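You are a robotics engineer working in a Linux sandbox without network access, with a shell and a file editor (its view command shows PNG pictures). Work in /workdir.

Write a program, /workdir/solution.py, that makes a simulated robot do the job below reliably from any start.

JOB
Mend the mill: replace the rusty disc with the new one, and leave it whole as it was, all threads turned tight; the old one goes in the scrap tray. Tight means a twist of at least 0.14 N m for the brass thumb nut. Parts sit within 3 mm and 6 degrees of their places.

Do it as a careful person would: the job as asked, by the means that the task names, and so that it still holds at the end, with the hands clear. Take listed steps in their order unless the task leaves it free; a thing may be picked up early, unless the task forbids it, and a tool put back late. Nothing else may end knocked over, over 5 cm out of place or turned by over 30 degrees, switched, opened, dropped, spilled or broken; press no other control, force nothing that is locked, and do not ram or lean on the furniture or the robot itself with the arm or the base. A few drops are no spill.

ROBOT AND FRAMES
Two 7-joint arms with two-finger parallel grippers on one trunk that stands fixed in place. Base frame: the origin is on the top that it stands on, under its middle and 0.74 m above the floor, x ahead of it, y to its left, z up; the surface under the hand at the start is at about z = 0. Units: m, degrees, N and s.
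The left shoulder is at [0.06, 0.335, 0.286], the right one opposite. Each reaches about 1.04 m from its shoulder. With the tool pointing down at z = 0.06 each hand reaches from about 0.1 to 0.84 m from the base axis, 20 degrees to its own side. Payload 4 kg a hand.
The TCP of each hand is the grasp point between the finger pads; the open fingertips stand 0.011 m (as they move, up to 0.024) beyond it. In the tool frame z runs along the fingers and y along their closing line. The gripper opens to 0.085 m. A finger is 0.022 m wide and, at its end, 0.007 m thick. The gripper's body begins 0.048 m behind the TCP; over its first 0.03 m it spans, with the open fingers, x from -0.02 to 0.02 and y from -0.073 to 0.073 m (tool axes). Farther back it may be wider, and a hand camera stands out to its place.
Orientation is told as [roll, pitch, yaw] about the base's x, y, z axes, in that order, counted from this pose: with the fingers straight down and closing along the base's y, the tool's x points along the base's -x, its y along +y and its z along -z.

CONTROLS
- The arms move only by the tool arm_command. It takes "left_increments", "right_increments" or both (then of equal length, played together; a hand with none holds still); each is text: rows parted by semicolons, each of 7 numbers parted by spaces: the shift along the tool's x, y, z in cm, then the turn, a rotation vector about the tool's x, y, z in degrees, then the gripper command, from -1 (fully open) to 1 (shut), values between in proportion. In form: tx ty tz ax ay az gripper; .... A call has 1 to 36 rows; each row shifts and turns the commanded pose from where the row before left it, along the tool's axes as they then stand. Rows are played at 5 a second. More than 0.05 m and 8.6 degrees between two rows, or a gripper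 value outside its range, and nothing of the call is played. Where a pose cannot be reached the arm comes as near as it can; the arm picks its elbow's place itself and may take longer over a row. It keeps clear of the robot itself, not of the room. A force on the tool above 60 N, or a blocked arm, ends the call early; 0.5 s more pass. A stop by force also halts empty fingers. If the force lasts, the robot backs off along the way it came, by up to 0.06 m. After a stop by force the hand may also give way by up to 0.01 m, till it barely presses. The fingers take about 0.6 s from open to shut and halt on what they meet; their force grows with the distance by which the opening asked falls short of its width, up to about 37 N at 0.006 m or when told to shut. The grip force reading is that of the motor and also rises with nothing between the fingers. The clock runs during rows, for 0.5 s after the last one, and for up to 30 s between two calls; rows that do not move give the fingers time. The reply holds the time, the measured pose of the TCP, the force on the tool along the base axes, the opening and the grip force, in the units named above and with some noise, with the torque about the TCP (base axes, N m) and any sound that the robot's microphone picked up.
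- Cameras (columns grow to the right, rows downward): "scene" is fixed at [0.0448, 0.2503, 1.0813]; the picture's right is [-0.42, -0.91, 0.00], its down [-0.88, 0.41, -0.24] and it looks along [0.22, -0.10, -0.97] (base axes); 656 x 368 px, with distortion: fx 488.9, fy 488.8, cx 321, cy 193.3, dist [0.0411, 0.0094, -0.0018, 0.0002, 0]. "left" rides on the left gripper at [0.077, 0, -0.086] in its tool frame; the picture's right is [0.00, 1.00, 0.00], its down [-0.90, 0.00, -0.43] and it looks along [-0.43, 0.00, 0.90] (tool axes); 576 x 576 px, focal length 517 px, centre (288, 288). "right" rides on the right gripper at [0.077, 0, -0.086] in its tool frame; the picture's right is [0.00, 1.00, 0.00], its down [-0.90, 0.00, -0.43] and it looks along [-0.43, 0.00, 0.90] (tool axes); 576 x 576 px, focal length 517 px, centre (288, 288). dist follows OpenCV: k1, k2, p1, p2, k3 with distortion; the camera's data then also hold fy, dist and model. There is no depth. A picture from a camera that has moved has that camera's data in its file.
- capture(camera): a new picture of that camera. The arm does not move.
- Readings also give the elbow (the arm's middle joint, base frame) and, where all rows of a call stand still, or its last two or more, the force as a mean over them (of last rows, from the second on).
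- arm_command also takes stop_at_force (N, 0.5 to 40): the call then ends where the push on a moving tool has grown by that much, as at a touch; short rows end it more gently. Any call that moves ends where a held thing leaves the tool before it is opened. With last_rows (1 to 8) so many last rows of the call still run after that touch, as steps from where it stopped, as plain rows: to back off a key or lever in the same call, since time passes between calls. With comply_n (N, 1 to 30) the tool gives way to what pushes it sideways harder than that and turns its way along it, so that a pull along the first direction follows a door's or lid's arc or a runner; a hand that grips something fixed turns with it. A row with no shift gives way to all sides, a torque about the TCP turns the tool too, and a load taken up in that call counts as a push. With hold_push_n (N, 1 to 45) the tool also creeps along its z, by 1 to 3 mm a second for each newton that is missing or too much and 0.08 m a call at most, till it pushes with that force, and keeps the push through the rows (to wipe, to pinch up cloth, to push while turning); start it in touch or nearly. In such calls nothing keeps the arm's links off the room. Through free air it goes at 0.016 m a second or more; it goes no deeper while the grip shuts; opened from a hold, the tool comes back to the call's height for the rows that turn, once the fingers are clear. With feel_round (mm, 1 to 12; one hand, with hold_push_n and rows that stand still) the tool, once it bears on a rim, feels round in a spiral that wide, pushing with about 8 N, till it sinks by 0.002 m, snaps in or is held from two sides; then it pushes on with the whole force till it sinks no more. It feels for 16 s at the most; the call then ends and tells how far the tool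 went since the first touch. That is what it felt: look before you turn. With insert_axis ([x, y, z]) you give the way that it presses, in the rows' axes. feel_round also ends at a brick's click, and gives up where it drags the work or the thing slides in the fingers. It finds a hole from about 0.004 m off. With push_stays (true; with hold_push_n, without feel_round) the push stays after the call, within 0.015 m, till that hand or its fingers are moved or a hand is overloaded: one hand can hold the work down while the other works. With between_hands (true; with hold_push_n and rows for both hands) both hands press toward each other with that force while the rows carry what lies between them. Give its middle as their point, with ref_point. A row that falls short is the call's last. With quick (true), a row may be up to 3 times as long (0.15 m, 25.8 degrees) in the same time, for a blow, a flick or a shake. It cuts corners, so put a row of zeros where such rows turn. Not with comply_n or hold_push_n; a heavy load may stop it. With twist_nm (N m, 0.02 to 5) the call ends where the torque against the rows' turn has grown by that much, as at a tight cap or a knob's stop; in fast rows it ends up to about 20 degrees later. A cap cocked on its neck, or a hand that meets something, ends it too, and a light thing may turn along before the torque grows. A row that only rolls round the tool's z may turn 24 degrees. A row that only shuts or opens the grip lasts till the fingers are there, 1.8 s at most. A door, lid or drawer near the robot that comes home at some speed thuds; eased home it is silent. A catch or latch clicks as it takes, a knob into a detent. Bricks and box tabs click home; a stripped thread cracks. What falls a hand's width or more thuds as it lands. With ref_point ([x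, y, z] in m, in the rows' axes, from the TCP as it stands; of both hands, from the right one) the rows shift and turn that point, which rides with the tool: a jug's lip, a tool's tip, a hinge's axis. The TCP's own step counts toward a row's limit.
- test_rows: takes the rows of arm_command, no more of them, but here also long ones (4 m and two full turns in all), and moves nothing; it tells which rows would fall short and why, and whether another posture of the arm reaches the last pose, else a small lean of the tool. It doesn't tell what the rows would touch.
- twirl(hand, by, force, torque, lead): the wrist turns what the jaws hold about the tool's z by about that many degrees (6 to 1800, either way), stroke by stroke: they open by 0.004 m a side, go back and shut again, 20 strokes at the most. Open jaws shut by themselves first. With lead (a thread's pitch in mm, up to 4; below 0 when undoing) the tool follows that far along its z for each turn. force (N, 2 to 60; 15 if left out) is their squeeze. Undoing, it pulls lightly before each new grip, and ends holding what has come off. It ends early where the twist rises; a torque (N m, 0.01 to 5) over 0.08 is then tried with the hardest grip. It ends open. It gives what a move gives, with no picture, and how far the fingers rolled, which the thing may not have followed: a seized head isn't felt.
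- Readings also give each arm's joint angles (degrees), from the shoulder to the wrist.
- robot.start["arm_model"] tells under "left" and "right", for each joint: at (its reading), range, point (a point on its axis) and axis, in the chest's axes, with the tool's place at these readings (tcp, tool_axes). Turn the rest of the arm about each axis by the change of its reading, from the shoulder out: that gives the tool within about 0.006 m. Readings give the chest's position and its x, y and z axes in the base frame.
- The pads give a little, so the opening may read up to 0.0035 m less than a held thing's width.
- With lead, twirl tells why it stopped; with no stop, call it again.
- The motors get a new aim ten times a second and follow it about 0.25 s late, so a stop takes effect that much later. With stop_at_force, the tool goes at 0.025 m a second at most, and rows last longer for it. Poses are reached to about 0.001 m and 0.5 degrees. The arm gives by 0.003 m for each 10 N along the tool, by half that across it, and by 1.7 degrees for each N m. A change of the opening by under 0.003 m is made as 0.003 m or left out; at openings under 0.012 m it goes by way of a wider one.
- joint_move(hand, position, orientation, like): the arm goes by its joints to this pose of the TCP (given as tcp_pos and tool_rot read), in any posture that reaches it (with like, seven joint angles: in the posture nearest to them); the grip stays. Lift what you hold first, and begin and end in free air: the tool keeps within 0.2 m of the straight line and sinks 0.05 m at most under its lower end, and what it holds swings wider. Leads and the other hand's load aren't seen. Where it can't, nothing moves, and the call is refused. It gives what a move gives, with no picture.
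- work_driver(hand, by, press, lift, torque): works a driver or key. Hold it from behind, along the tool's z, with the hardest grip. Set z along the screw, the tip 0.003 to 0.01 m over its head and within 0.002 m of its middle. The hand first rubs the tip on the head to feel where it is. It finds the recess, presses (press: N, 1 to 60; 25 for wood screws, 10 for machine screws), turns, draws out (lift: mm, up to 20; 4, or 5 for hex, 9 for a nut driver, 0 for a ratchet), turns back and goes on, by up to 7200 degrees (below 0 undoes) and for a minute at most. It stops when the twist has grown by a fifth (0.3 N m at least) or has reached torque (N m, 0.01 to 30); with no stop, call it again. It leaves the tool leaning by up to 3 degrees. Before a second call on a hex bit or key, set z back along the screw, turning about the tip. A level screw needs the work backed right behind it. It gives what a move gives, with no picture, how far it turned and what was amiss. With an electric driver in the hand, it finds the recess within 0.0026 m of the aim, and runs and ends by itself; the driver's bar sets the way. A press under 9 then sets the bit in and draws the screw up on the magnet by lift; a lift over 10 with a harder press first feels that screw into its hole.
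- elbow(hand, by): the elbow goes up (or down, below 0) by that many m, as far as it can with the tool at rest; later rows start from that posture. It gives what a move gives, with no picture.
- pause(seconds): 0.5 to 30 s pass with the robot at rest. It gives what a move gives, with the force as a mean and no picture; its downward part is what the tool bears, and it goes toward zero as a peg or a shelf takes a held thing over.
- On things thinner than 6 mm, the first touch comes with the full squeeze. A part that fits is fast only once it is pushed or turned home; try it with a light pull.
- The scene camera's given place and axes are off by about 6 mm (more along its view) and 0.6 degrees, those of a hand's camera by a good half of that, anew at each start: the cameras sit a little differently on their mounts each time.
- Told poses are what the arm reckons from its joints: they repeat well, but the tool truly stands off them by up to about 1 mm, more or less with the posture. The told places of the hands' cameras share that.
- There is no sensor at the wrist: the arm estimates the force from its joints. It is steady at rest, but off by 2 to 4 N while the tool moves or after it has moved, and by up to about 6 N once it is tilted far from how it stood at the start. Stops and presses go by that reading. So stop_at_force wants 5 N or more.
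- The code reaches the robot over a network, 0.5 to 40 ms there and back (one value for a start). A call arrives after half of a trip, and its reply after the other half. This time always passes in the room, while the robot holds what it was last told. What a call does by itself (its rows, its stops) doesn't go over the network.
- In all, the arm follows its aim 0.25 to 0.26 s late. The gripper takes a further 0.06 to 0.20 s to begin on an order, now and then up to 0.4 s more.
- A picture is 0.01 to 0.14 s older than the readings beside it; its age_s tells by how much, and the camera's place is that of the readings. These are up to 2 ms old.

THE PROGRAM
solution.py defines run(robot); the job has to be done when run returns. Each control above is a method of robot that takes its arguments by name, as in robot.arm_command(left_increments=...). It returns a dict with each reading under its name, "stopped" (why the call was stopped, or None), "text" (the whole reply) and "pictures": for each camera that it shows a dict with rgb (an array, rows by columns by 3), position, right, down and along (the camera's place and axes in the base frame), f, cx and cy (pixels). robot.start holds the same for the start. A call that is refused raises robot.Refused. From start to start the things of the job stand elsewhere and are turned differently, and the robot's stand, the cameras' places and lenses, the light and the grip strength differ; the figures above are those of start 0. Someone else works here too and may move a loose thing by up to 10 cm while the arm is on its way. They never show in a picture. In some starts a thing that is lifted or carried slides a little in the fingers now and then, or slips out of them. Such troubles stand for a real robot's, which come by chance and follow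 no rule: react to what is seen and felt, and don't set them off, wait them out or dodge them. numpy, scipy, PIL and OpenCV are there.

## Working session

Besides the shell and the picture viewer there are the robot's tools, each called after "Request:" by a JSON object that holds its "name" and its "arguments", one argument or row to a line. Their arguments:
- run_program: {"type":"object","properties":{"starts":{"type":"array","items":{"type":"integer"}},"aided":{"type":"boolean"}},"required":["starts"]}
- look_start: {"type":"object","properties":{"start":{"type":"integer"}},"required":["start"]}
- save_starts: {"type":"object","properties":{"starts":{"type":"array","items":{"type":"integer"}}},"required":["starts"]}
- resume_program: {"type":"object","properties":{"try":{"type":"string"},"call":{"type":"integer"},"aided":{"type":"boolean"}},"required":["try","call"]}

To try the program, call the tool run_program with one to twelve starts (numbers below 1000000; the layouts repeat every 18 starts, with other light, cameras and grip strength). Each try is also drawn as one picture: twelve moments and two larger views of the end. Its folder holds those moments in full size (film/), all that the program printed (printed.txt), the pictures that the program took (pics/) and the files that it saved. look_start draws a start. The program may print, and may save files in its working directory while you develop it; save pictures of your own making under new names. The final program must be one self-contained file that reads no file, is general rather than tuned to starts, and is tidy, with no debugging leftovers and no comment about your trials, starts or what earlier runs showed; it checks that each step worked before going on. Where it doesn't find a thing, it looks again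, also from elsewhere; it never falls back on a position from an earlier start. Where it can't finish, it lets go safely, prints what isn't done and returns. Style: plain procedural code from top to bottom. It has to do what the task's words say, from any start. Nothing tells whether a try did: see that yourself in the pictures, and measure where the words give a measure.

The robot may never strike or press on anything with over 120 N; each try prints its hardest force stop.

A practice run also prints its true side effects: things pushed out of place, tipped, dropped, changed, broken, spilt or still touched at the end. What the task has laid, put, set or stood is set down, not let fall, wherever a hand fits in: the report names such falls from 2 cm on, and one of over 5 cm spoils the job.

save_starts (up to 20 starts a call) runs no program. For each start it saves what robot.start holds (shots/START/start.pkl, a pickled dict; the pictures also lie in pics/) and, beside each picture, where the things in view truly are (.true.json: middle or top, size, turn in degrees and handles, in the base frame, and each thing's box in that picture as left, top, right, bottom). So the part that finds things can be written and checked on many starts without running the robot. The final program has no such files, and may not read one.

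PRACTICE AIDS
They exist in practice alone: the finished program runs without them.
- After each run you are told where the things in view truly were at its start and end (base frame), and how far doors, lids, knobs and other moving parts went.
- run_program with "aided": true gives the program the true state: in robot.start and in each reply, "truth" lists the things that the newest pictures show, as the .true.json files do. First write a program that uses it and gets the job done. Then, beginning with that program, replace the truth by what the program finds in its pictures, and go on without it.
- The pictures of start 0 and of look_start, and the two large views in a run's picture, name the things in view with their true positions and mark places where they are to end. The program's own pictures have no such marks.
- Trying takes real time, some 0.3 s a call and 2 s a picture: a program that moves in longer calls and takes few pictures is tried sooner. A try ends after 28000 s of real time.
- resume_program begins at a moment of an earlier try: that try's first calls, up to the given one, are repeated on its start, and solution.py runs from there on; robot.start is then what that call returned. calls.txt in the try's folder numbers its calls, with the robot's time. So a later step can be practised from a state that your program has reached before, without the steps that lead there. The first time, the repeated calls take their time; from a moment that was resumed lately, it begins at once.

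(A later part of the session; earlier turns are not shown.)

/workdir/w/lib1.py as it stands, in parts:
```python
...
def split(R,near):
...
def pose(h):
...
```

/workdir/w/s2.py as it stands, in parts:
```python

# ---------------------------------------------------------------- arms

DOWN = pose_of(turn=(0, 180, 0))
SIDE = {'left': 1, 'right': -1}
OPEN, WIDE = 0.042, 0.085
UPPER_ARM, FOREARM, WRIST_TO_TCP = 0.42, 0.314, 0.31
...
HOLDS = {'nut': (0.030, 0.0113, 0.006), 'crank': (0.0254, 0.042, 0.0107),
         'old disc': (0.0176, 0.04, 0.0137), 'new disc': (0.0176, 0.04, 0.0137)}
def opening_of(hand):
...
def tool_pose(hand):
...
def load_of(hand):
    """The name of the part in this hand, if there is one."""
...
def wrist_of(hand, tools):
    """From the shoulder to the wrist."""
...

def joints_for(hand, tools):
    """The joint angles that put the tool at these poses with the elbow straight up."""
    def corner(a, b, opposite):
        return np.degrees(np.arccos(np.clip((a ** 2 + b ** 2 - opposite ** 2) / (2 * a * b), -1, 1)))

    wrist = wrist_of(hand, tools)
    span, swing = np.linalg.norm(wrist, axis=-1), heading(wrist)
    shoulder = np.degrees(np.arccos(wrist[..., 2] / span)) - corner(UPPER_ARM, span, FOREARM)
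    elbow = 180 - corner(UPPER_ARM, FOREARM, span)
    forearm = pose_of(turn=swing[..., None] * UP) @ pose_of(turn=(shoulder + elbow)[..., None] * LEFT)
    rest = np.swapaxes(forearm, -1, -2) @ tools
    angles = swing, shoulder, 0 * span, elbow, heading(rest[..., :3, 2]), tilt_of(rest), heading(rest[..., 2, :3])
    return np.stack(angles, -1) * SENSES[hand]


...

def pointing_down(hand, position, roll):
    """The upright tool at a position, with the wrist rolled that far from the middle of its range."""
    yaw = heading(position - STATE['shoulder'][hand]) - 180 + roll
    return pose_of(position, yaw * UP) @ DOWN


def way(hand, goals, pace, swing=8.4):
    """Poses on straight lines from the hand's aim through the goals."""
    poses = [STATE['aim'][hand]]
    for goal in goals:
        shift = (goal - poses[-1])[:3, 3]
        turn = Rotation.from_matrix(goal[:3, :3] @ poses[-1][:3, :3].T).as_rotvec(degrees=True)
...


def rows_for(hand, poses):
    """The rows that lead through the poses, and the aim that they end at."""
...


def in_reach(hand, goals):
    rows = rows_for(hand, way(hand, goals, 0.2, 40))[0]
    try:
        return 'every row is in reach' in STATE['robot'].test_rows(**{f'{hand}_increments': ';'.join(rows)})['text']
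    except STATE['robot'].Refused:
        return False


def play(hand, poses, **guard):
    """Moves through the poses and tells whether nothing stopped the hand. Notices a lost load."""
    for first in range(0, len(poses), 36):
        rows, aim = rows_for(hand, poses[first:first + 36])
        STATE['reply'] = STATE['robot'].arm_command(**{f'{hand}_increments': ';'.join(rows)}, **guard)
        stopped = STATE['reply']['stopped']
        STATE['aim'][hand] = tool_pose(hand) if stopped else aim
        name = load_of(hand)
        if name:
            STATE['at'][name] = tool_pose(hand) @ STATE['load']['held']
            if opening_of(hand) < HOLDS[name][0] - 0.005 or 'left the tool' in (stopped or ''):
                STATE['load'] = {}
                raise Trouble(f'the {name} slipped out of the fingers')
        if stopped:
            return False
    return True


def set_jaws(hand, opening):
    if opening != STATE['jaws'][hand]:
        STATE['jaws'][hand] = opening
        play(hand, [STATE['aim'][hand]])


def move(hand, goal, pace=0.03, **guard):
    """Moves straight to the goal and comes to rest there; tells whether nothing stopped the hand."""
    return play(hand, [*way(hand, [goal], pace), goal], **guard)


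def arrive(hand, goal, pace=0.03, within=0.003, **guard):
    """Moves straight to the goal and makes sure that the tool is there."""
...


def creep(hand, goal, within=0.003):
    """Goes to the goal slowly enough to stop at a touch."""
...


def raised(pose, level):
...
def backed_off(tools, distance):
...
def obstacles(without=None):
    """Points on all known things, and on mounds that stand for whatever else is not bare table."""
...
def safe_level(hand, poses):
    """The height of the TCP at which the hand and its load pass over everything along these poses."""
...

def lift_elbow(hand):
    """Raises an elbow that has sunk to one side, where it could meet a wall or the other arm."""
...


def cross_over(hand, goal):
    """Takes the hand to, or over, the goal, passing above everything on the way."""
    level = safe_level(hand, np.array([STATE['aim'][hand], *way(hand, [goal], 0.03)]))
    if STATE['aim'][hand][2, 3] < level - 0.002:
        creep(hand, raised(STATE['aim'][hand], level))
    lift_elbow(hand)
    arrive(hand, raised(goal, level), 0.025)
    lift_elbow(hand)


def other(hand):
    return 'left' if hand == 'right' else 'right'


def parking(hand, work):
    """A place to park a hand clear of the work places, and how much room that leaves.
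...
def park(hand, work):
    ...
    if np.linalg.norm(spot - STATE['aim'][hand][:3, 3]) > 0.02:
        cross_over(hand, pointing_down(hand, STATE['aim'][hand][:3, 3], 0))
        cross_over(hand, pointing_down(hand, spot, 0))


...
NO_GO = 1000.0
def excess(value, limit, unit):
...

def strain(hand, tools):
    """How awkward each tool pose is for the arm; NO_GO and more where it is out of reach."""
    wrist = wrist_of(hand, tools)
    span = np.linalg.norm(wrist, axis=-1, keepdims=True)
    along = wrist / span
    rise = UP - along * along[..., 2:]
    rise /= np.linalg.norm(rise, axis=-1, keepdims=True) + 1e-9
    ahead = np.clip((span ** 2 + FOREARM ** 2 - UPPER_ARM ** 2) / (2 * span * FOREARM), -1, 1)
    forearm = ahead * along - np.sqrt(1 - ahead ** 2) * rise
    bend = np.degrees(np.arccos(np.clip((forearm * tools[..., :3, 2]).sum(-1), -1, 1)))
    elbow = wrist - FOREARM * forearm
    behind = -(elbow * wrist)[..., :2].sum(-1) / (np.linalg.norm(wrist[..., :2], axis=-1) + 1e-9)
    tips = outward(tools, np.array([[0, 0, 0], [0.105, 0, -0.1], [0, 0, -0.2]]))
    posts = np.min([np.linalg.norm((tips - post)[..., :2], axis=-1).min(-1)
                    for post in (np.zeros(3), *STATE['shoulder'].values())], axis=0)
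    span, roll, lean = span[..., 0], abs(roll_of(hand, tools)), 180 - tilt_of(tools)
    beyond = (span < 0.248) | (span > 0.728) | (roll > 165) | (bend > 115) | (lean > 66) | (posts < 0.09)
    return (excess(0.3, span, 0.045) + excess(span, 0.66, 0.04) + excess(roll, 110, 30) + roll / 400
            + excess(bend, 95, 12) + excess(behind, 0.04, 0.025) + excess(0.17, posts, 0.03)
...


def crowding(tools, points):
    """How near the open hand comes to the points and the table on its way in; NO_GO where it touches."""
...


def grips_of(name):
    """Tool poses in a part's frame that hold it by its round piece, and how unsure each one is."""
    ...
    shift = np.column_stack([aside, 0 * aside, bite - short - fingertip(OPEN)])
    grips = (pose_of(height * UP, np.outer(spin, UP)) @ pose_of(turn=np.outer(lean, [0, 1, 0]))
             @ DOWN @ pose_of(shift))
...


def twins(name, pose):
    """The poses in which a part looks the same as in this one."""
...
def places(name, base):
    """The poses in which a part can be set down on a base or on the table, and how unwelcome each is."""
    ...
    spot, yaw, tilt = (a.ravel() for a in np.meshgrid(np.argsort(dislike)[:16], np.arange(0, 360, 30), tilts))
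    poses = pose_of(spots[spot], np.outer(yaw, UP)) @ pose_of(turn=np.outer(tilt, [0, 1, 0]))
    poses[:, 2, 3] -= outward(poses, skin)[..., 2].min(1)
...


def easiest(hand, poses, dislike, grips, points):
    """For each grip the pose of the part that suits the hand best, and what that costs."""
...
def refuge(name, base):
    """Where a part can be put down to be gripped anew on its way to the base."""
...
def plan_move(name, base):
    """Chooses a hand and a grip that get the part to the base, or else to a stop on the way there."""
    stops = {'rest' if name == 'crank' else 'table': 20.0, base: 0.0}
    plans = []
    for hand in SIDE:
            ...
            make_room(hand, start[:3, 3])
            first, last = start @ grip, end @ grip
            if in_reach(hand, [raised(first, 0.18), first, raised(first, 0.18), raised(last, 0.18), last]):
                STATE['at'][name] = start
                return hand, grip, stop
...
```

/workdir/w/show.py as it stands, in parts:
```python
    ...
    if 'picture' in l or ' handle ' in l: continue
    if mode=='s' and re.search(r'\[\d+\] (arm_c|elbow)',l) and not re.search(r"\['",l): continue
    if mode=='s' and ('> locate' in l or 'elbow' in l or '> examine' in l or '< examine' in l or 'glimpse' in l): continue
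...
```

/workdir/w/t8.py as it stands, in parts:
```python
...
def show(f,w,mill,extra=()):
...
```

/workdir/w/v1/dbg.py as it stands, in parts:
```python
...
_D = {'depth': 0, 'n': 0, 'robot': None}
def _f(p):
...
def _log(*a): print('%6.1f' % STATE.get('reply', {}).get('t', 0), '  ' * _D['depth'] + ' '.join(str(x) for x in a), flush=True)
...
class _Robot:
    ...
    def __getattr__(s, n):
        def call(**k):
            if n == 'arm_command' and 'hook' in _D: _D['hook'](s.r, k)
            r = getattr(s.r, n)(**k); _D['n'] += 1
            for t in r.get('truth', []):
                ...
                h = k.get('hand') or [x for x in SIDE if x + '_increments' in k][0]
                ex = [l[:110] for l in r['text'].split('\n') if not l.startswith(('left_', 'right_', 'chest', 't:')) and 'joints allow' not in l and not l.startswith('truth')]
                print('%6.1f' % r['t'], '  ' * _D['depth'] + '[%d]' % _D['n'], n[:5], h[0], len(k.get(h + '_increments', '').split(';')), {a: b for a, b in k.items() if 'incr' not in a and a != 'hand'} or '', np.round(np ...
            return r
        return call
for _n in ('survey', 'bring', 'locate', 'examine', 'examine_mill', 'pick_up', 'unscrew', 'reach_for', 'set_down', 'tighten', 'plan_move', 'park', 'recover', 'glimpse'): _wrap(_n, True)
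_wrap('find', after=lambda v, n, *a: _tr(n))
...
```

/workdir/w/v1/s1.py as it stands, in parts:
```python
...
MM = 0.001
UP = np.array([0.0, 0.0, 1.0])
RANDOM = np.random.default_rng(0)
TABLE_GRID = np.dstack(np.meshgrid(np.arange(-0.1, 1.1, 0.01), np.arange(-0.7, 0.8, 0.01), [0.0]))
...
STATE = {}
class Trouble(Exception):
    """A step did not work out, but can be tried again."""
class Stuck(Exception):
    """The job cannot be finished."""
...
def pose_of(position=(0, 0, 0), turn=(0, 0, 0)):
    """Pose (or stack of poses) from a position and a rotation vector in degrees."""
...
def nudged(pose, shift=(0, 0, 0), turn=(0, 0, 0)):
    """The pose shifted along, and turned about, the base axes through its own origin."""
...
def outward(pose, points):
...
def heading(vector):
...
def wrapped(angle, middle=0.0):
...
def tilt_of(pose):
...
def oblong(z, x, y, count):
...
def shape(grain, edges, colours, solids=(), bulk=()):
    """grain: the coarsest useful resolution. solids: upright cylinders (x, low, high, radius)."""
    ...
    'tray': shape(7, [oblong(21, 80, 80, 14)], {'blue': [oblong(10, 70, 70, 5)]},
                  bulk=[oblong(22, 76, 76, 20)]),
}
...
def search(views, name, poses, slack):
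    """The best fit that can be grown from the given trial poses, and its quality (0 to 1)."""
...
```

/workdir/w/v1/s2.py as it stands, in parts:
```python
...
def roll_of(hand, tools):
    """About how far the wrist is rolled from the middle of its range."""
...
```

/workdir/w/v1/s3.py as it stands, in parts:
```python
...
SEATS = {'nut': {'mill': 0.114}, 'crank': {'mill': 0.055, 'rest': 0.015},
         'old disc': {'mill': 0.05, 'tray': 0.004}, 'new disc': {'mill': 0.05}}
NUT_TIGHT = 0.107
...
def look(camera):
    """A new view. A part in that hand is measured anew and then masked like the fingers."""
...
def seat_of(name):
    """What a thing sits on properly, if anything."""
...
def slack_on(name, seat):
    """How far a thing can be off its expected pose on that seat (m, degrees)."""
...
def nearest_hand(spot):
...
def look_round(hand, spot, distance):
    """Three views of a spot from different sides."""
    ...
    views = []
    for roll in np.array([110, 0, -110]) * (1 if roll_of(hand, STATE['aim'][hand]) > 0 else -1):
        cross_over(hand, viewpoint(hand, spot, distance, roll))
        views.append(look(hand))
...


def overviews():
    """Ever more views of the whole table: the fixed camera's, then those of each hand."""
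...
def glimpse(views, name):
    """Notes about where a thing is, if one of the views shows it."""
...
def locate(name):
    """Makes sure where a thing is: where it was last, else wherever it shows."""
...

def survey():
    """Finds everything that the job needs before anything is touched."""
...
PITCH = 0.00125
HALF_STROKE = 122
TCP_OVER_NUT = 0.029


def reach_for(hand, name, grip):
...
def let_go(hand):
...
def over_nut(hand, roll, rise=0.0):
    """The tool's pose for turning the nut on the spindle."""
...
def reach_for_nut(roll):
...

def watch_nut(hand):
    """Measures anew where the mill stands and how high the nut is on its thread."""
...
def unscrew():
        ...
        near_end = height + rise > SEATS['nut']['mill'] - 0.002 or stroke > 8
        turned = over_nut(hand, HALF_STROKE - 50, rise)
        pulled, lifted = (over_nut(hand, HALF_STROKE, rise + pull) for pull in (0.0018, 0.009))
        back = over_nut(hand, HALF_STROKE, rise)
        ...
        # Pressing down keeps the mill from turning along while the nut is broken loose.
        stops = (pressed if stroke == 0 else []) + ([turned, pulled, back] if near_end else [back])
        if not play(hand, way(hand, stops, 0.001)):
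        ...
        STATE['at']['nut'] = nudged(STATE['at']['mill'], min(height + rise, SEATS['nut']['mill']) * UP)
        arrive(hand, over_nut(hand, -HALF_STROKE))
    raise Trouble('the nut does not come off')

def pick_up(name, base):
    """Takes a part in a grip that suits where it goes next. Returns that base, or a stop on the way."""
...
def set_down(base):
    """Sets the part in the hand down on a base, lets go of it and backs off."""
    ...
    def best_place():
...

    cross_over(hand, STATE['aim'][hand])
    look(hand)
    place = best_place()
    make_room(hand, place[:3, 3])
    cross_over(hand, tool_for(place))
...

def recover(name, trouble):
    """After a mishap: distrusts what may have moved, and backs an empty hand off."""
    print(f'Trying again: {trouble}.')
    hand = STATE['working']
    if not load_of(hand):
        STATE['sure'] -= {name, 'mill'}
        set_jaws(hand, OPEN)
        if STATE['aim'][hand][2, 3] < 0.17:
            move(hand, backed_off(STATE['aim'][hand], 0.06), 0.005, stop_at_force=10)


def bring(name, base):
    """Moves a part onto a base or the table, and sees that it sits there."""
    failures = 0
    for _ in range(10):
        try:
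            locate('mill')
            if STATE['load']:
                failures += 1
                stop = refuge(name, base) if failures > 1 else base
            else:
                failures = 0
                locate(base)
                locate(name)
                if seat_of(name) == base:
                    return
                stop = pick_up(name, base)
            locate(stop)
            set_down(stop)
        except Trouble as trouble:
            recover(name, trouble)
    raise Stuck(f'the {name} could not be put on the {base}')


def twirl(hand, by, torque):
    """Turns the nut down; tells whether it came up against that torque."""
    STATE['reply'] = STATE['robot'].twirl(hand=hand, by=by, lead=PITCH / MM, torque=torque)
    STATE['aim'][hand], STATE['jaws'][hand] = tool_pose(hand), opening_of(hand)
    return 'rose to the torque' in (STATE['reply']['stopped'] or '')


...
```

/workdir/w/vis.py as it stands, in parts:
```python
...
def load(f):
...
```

```bash
cd /workdir && python3 - <<'E'
def sub(s, a, b):
    assert s.count(a) == 1, (s.count(a), a)
    return s.replace(a, b)
def cut(s, a, b, new):
    i = s.index(a); j = s.index(b, i) if b else len(s)
    return s[:i] + new + s[j:]

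s=open('w/s1.py').read()
s=sub(s,"UP = np.array([0.0, 0.0, 1.0])\n","_, LEFT, UP = np.eye(3)\n")
s=sub(s,"bulk=[oblong(22, 76, 76, 20)]),","bulk=[oblong(22, 76, 76, 20), oblong(4, 25, 25, 3)]),")
open('w/s1.py','w').write(s)

s=open('w/s2.py').read()
s=cut(s,'def joints_for(hand, tools):','def pointing_down(','''def posture(hand, tools):
    """The angles that put the tool at these poses with the elbow straight up.

    They are the arm's swing, the bends of shoulder and elbow, and the wrist's twist, bend and roll.
    """
    def corner(a, b, opposite):
        return np.degrees(np.arccos(np.clip((a ** 2 + b ** 2 - opposite ** 2) / (2 * a * b), -1, 1)))

    wrist = wrist_of(hand, tools)
    span, swing = np.linalg.norm(wrist, axis=-1), heading(wrist)
    shoulder = np.degrees(np.arccos(wrist[..., 2] / span)) - corner(UPPER_ARM, span, FOREARM)
    elbow = 180 - corner(UPPER_ARM, FOREARM, span)
    forearm = pose_of(turn=swing[..., None] * UP) @ pose_of(turn=(shoulder + elbow)[..., None] * LEFT)
    rest = np.swapaxes(forearm, -1, -2) @ tools
    return np.array([swing, shoulder, elbow, heading(rest[..., :3, 2]), tilt_of(rest), heading(rest[..., 2, :3])])


def route(hand, start, goal):
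    """25 poses that the tool passes when the joints turn evenly from the start to the goal."""
    swing, shoulder, elbow, twist, bend, roll = np.linspace(posture(hand, start), posture(hand, goal), 25).T
    tools = pose_of(STATE['shoulder'][hand])
    for angle, axis, length in ((swing, UP, 0), (shoulder, LEFT, UPPER_ARM), (elbow, LEFT, FOREARM),
                                (twist, UP, 0), (bend, LEFT, WRIST_TO_TCP), (180 - roll, UP, 0)):
        tools = tools @ pose_of(turn=np.outer(angle, axis)) @ pose_of(length * UP)
    return tools


''')
s=cut(s,'def way(hand, goals, pace, swing=8.4):','def rows_for(','''def way(hand, goals, pace):
    """Poses on straight lines from the hand's aim through the goals, one for each row."""
    poses = [STATE['aim'][hand]]
    for goal in goals:
        shift = (goal - poses[-1])[:3, 3]
        turn = Rotation.from_matrix(goal[:3, :3] @ poses[-1][:3, :3].T).as_rotvec(degrees=True)
        count = int(max(np.linalg.norm(shift) / pace, np.linalg.norm(turn) / 8.4)) + 1
        shares = np.arange(1, count + 1)[:, None] / count
        poses += list(nudged(poses[-1], shares * shift, shares * turn))
    return poses[1:]


''')
s=cut(s,'def in_reach(hand, goals):','def set_jaws(','''def in_reach(hand, goals):
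    """Asks the robot whether the hand can go down to each of the goals in turn."""
    poses = [STATE['aim'][hand]]
    for goal in goals:
        poses += [*route(hand, poses[-1], raised(goal, 0.18))[6::6], goal, raised(goal, 0.18)]
    try:
        reply = STATE['robot'].test_rows(**{f'{hand}_increments': ';'.join(rows_for(hand, poses[1:])[0])})
    except STATE['robot'].Refused:
        return False
    return 'every row is in reach' in reply['text']


def follow(hand, reply, aim):
    """Takes in the reply to a move and tells whether nothing stopped the hand. Notices a lost load."""
    STATE['reply'] = reply
    STATE['aim'][hand] = tool_pose(hand) if reply['stopped'] else aim
    name = load_of(hand)
    if name:
        STATE['at'][name] = tool_pose(hand) @ STATE['load']['held']
        if opening_of(hand) < HOLDS[name][0] - 0.005 or 'left the tool' in (reply['stopped'] or ''):
            STATE['load'] = {}
            raise Trouble(f'the {name} slipped out of the fingers')
    return not reply['stopped']


def play(hand, poses, **guard):
    """Moves through the poses and tells whether nothing stopped the hand."""
    for first in range(0, len(poses), 36):
        rows, aim = rows_for(hand, poses[first:first + 36])
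        if not follow(hand, STATE['robot'].arm_command(**{f'{hand}_increments': ';'.join(rows)}, **guard), aim):
            return False
    return True


''')
s=cut(s,'def arrive(hand, goal','def creep(','''def check_arrival(hand, goal, unhindered):
    """How far the tool is off the goal, provided that it got there at all."""
    miss = (tool_pose(hand) - goal)[:3, 3]
    askew = Rotation.from_matrix(tool_pose(hand)[:3, :3].T @ goal[:3, :3]).magnitude()
    if not unhindered or np.linalg.norm(miss) > 0.012 or np.degrees(askew) > 6:
        STATE['aim'][hand] = tool_pose(hand)
        STATE['missed'][hand].append(goal)
        raise Trouble(f'the {hand} hand was held up on its way')
    return miss


def arrive(hand, goal, pace=0.03, within=0.003, **guard):
    """Moves straight to the goal and makes sure that the tool is there."""
    miss = check_arrival(hand, goal, move(hand, goal, pace, **guard))
    for _ in range(3):
        if np.linalg.norm(miss) > within:
            STATE['aim'][hand] = nudged(STATE['aim'][hand], 0.7 * miss)
            miss = check_arrival(hand, goal, move(hand, goal))


def swing_to(hand, goal):
    """Goes to the goal by the joints, which keeps the elbow up and so clear of walls and the other arm."""
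    side = SIDE[hand]
    joints = np.insert(posture(hand, goal), 2, 0) * [-side, 1, side, 1, side, 1, -side]
    turn = Rotation.from_matrix((goal @ DOWN)[:3, :3]).as_euler('xyz', degrees=True)
    try:
        reply = STATE['robot'].joint_move(hand=hand, position=goal[:3, 3].tolist(), orientation=turn.tolist(),
                                          like=joints.tolist())
    except STATE['robot'].Refused:
        arrive(hand, goal)
    else:
        check_arrival(hand, goal, follow(hand, reply, goal))


''')
s=cut(s,'def lift_elbow(hand):','def other(hand):','''def cross_over(hand, goal):
    """Takes the hand to, or over, the goal, passing above everything on the way."""
    poses = route(hand, STATE['aim'][hand], goal)
    level = safe_level(hand, poses)
    if STATE['aim'][hand][2, 3] < level - 0.002:
        creep(hand, raised(STATE['aim'][hand], level))
    poses[-1] = raised(goal, level)
    poses[:, 2, 3] = np.linspace(STATE['aim'][hand][2, 3], poses[-1, 2, 3], len(poses))
    # In short legs the joints keep the tool near that level.
    lean, length = np.linalg.norm((poses[-1] - poses[0])[:3, 2:], axis=0)
    for leg in np.array_split(poses, int(max(length / 0.25, lean / 0.5)) + 1):
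        swing_to(hand, leg[-1])


''')
s=sub(s,"""        cross_over(hand, pointing_down(hand, STATE['aim'][hand][:3, 3], 0))
""","")
s=cut(s,'def strain(hand, tools):','def crowding(','''def strain(hand, tools):
    """How awkward each tool pose is for the arm; NO_GO and more where it is out of reach."""
    _, shoulder, _, twist, bend, roll = posture(hand, tools)
    span, lean = np.linalg.norm(wrist_of(hand, tools), axis=-1), 180 - tilt_of(tools)
    tips = outward(tools, np.array([[0, 0, 0], [0.105, 0, -0.1], [0, 0, -0.2]]))
    posts = np.min([np.linalg.norm((tips - post)[..., :2], axis=-1).min(-1)
                    for post in (np.zeros(3), *STATE['shoulder'].values())], axis=0)
    beyond = ((span < 0.248) | (span > 0.728) | (abs(twist) > 100) | (bend > 115) | (abs(roll) > 165)
              | (lean > 66) | (posts < 0.09))
    like_missed = sum(np.linalg.norm((tools - goal) * [1, 1, 1, 3], axis=(-2, -1)) < 0.45
                      for goal in STATE['missed'][hand])
    return (excess(0.3, span, 0.045) + excess(span, 0.66, 0.04) + excess(-5, shoulder, 3.5)
            + excess(abs(twist), 45, 25) + excess(12, bend, 4) + excess(bend, 95, 12)
            + excess(abs(roll), 110, 30) + abs(roll) / 400 + excess(0.17, posts, 0.03) + excess(lean, 0, 30)
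            + 3 * like_missed + NO_GO * beyond)


''')
s=sub(s,"""    stops = {'rest' if name == 'crank' else 'table': 20.0, base: 0.0}
""","""    stops = {refuge(name, base): 20.0, base: 0.0}
""")
s=sub(s,"""            first, last = start @ grip, end @ grip
            if in_reach(hand, [raised(first, 0.18), first, raised(first, 0.18), raised(last, 0.18), last]):
""","""            if in_reach(hand, [start @ grip, end @ grip]):
""")
s=sub(s,"np.outer(lean, [0, 1, 0])","np.outer(lean, LEFT)")
s=sub(s,"np.outer(tilt, [0, 1, 0])","np.outer(tilt, LEFT)")
open('w/s2.py','w').write(s)

s=open('w/s3.py').read()
s=sub(s,"""    for roll in np.array([110, 0, -110]) * (1 if roll_of(hand, STATE['aim'][hand]) > 0 else -1):
""","""    for roll in np.copysign(110, posture(hand, STATE['aim'][hand])[-1]) * np.array([1, 0, -1]):
""")
s=cut(s,'def survey():','# ------','''def find_crank():
    """Measures which way the crank points on the mill. The nut and the old disc are on its axis."""
    locate('mill')
    mill = STATE['at']['mill']
    trials = mill @ pose_of(SEATS['crank']['mill'] * UP, np.outer(np.arange(0, 360, 2), UP))
    views = look_round(nearest_hand(mill[:3, 3]), mill[:3, 3], 0.21)
    crank, quality = search(views, 'crank', trials, slack_on('crank', 'mill'))
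    if quality < 0.4:
        raise Trouble('the crank was not found on the mill')
    STATE['crank yaw'] = wrapped(heading(crank[:3, 0]) - heading(mill[:3, 0]))
    STATE['at'].update({'crank': crank, 'nut': nudged(mill, NUT_TIGHT * UP),
                        'old disc': nudged(mill, SEATS['old disc']['mill'] * UP)})
    STATE['sure'].update(['nut', 'crank', 'old disc'])


def survey():
    """Finds everything that the job needs before anything is touched."""
    wanted = ['mill', 'new disc', 'tray', 'rest']
    for views in overviews():
        wanted = [name for name in wanted if name not in STATE['at'] and not glimpse(views, name)]
        if not wanted:
            return find_crank()
    raise Trouble(f'the {wanted[0]} was not found')


''')
s=sub(s,'''def watch_nut(hand):''','''def roll_round_nut(hand, roll):
    """Rolls the open fingers round the nut, by way of the middle of the wrist's range."""
    play(hand, way(hand, [over_nut(hand, 0)], 0.03))
    arrive(hand, over_nut(hand, roll))


def watch_nut(hand):''')
s=sub(s,"""        turned = over_nut(hand, HALF_STROKE - 50, rise)
""","""        middle, turned = over_nut(hand, 0, rise / 2), over_nut(hand, HALF_STROKE - 50, rise)
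""")
s=sub(s,"(pressed if stroke == 0 else []) + ([turned, pulled, back] if near_end else [back])","(pressed if stroke == 0 else []) + [middle] + ([turned, pulled] if near_end else []) + [back]")
s=sub(s,"""        arrive(hand, over_nut(hand, -HALF_STROKE))
    raise""","""        roll_round_nut(hand, -HALF_STROKE)
    raise""")
s=cut(s,'def recover(name, trouble):',None,'''def recover(name, trouble):
    """After a mishap: distrusts what may have moved, and backs an empty hand off."""
    print(f'Trying again: {trouble}.')
    hand = STATE['working']
    if hand and not load_of(hand):
        STATE['sure'] -= {name, 'mill'}
        set_jaws(hand, OPEN)
        if STATE['aim'][hand][2, 3] < 0.17:
            move(hand, backed_off(STATE['aim'][hand], 0.06), 0.005, stop_at_force=10)


def insist(name, step, *details):
    """Does a step on the named thing, and does it anew after a mishap. Returns what the step returns."""
    for _ in range(4):
        try:
            return step(*details)
        except Trouble as trouble:
            recover(name, trouble)
    raise Stuck(f'there is too much trouble with the {name}')


def in_place(name, base):
    """Whether a part sits on the base; on the mill, the crank also has to point as it did."""
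    if (name, base) == ('crank', 'mill'):
        yaw = heading(STATE['at'][name][:3, 0]) - heading(STATE['at'][base][:3, 0])
        return seat_of(name) == base and abs(wrapped(yaw - STATE['crank yaw'])) < 3
    return seat_of(name) == base


def bring(name, base):
    """Moves a part onto a base or the table, and sees that it sits there."""
    failures = 0
    for _ in range(10):
        try:
            locate('mill')
            if STATE['load']:
                failures += 1
                stop = refuge(name, base) if failures > 1 else base
            else:
                failures = 0
                locate(base)
                locate(name)
                if in_place(name, base):
                    return
                stop = pick_up(name, base)
            locate(stop)
            set_down(stop)
        except Trouble as trouble:
            recover(name, trouble)
    raise Stuck(f'the {name} could not be put on the {base}')


def tighten():
    """Runs the nut down its thread; tells whether it has come up against the twist twice at its seat."""
    bring('nut', 'mill')
    hand, stops = reach_for_nut(60), 0
    for _ in range(10):
        reply = STATE['robot'].twirl(hand=hand, by=30 if stops else 360, lead=PITCH / MM, torque=TWIST)
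        STATE['reply'], stops = reply, stops + 1 if 'rose to the torque' in (reply['stopped'] or '') else 0
        STATE['aim'][hand], STATE['jaws'][hand] = tool_pose(hand), opening_of(hand)
        set_jaws(hand, OPEN)
        height = watch_nut(hand)
        if stops == 2:
            break
        roll_round_nut(hand, 60)
    creep(hand, backed_off(STATE['aim'][hand], 0.08))
    return stops == 2 and height < NUT_TIGHT + 0.0015


def fasten_nut():
    """Turns the nut tight. One that jams or does not take the thread is taken off and started anew."""
    for _ in range(3):
        if insist('nut', tighten):
            return
        bring('nut', 'table')
    raise Stuck('the nut does not get tight')


def withdraw():
    """Lowers what is still held until it rests, lets go of it and takes the hand clear."""
    hand = STATE['working']
    if load_of(hand):
        move(hand, nudged(STATE['aim'][hand], -STATE['aim'][hand][2, 3] * UP), 0.005, stop_at_force=6)
    let_go(hand)
    park(hand, [pose[:3, 3] for pose in STATE['at'].values()])


# ---------------------------------------------------------------- the job

def begin(robot):
    start = robot.start
    STATE.update({'robot': robot, 'reply': start, 'at': {}, 'sure': set(), 'load': {}, 'working': None,
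                  'calibrated': set(), 'handled': set(), 'missed': {hand: [] for hand in SIDE},
                  'table tint': {}, 'bare': np.zeros(TABLE_GRID.shape[:2], bool),
                  'mount': {camera: np.eye(4) for camera in ('scene', *SIDE)}})
    STATE['aim'] = {hand: tool_pose(hand) for hand in SIDE}
    STATE['jaws'] = {hand: min(opening_of(hand), WIDE) for hand in SIDE}
    STATE['shoulder'] = {hand: np.add(start['chest position'], start['arm_model'][hand]['point'][1])
                         for hand in SIDE}


def run(robot):
    begin(robot)
    moves = [('nut', 'table'), ('crank', 'rest'), ('old disc', 'tray'),
             ('new disc', 'mill'), ('crank', 'mill'), ('nut', 'mill')]
    try:
        insist('mill', survey)
        while moves:
            bring(*moves[0])
            moves.pop(0)
        fasten_nut()
        print('The mill is mended.')
    except (Stuck, robot.Refused) as reason:
        undone = [f'{name} to the {base}' for name, base in moves] + ['nut turned tight']
        print(f'Stopped: {reason}. Not done: {", ".join(undone)}.')
    if STATE['at'] and STATE['working']:
        try:
            insist('mill', withdraw)
        except (Stuck, robot.Refused):
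            print(f'The {STATE["working"]} hand could not be taken clear.')
''')
s=sub(s,"TCP_OVER_NUT = 0.029\n","TCP_OVER_NUT = 0.029\nTWIST = 0.2\n")
s=sub(s,"""    cross_over(hand, STATE['aim'][hand])
    look(hand)
    place = best_place()
""","""    cross_over(hand, STATE['aim'][hand])
    look(hand)
    place = best_place()
""")
open('w/s3.py','w').write(s)
E
grep -n "discard('mill')" w/s3.py w/v1/s3.py
```

```text
w/v1/s3.py:485:        STATE['sure'].discard('mill')
```

```bash
cd /workdir && python3 - <<'E'
s=open('w/s3.py').read()
a='''    """Moves a part onto a base or the table, and sees that it sits there."""
    failures = 0
'''
assert a in s
s=s.replace(a,'''    """Moves a part onto a base or the table, and sees that it sits there."""
    if (name, base) == ('crank', 'mill'):
        # Only a look from all sides tells whether the mill has been turned meanwhile.
        STATE['sure'].discard('mill')
    failures = 0
''')
open('w/s3.py','w').write(s)
s=open('w/dbg.py').read()
s=s.replace("'tighten', 'plan_move'","'tighten', 'withdraw', 'find_crank', 'plan_move'")
s=s.replace("and 'joints allow' not in l","and 'joints allow' not in l and not (l.startswith(('hardest', 'stops so')) and l in _D.setdefault('said', set()) or _D.setdefault('said', set()).add(l))")
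s=s.replace("{a: b for a, b in k.items() if 'incr' not in a and a != 'hand'}","{a: b for a, b in k.items() if 'incr' not in a and a not in ('hand', 'position', 'orientation', 'like')}")
s=s.replace("r = getattr(s.r, n)(**k); _D['n'] += 1","""try: r = getattr(s.r, n)(**k); _D['n'] += 1
            except s.Refused as e: _log('REFUSED', n, str(e)[:200], _f([np.array(v) for v in k.values() if isinstance(v, list)])); raise""")
open('w/dbg.py','w').write(s)
s=open('w/show.py').read()
s=s.replace("(arm_c|elbow)","(arm_c|elbow|joint)")
open('w/show.py','w').write(s)
E
cat > w/p2.py <<'E'
exec(open('/workdir/w/p1.py').read().split("name='old disc'")[0])
STATE['missed']={'left':[],'right':[]}
def fk(hand,q):
    s=SIDE[hand]; p=pose_of(STATE['shoulder'][hand])
    for a,ax,l in zip(q.T,(-s*UP,LEFT,s*UP,LEFT,s*UP,LEFT,s*UP),(0,UPPER_ARM,0,FOREARM,0,WRIST_TO_TCP,0)): p=p@pose_of(turn=np.outer(a,ax))@pose_of(l*UP)
    return p@pose_of(turn=180*UP)
for h,q in (('left',[-9,30,-61,120,35,49,83]),('left',[54,5,31,138,-4,36,-114]),('right',[69,32,47,101,-27,58,-82]),('right',[-37,52,-85,127,47,26,20])):
    q=np.array([q],float); T=fk(h,q)[0]; s=SIDE[h]
    j=np.insert(posture(h,T),2,0)*[-s,1,s,1,s,1,-s]
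    P=fk(h,np.linspace(q[0],j,11))
    print(np.round(T[:3,3],3),np.round(j),'dev',np.round((P[:,:3,3]-T[:3,3])[5]*1000),np.abs(P[-1]-T).max())
    G=nudged(pointing_down(h,np.array([.4,0,.2]),70),turn=[20,10,0]); R=route(h,T,G); print(np.abs(R[0]-T).max(),np.abs(R[-1]-G).max(), posture(h,pointing_down(h,np.array([.4,0,.2]),70)).round())
import time; t=time.time()
name='old disc'; hand='right'; STATE['bare'][np.abs(TABLE_GRID[...,:2]-[.309,-.18]).max(-1)<.085]=False
grips,doubts=grips_of(name)
starts,costs=easiest(hand,twins(name,STATE['at'][name]),0.0,grips,obstacles())
ends,more=easiest(hand,*places(name,'tray'),grips,obstacles(without=name))
i=np.argmin(costs+more+doubts); print(tilt_of(grips[i]),(costs+more+doubts)[i],time.time()-t)
t=time.time(); grips,doubts=grips_of('nut'); easiest(hand,*places('nut','table'),grips,obstacles(without='nut')); print(time.time()-t)
E
python3 w/p2.py; w/build.sh w/dbg.py
```

```text
[0.342 0.134 0.138] [ 35.  19.   0. 120.  -1.  40. 121.] dev [-19.  10. -18.] 5.819997261902188e-16
5.819997261902188e-16 3.3306690738754696e-16 [-45.  28.  89.  -0.  62.  70.]
[0.272 0.238 0.146] [  25.    4.    0.  138.    0.   36. -120.] dev [-1.  0. -1.] 3.3306690738754696e-16
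3.3306690738754696e-16 3.3306690738754696e-16 [-45.  28.  89.  -0.  62.  70.]
[ 0.407 -0.07   0.17 ] [  38.   25.   -0.  101.    0.   53. -108.] dev [ -8.  -8. -13.] 4.440892098500626e-16
4.440892098500626e-16 3.3480163086352377e-16 [45. 28. 89. -0. 62. 70.]
[ 0.365 -0.055  0.173] [ 15.  21.  -0. 127. -66.  42. 132.] dev [-102.  -55.  -78.] 7.320533068622126e-16
6.38378239159465e-16 3.3480163086352377e-16 [45. 28. 89. -0. 62. 70.]
180.0 0.006512810059737813 0.1595926284790039
1.6893889904022217
1400 solution.py
```

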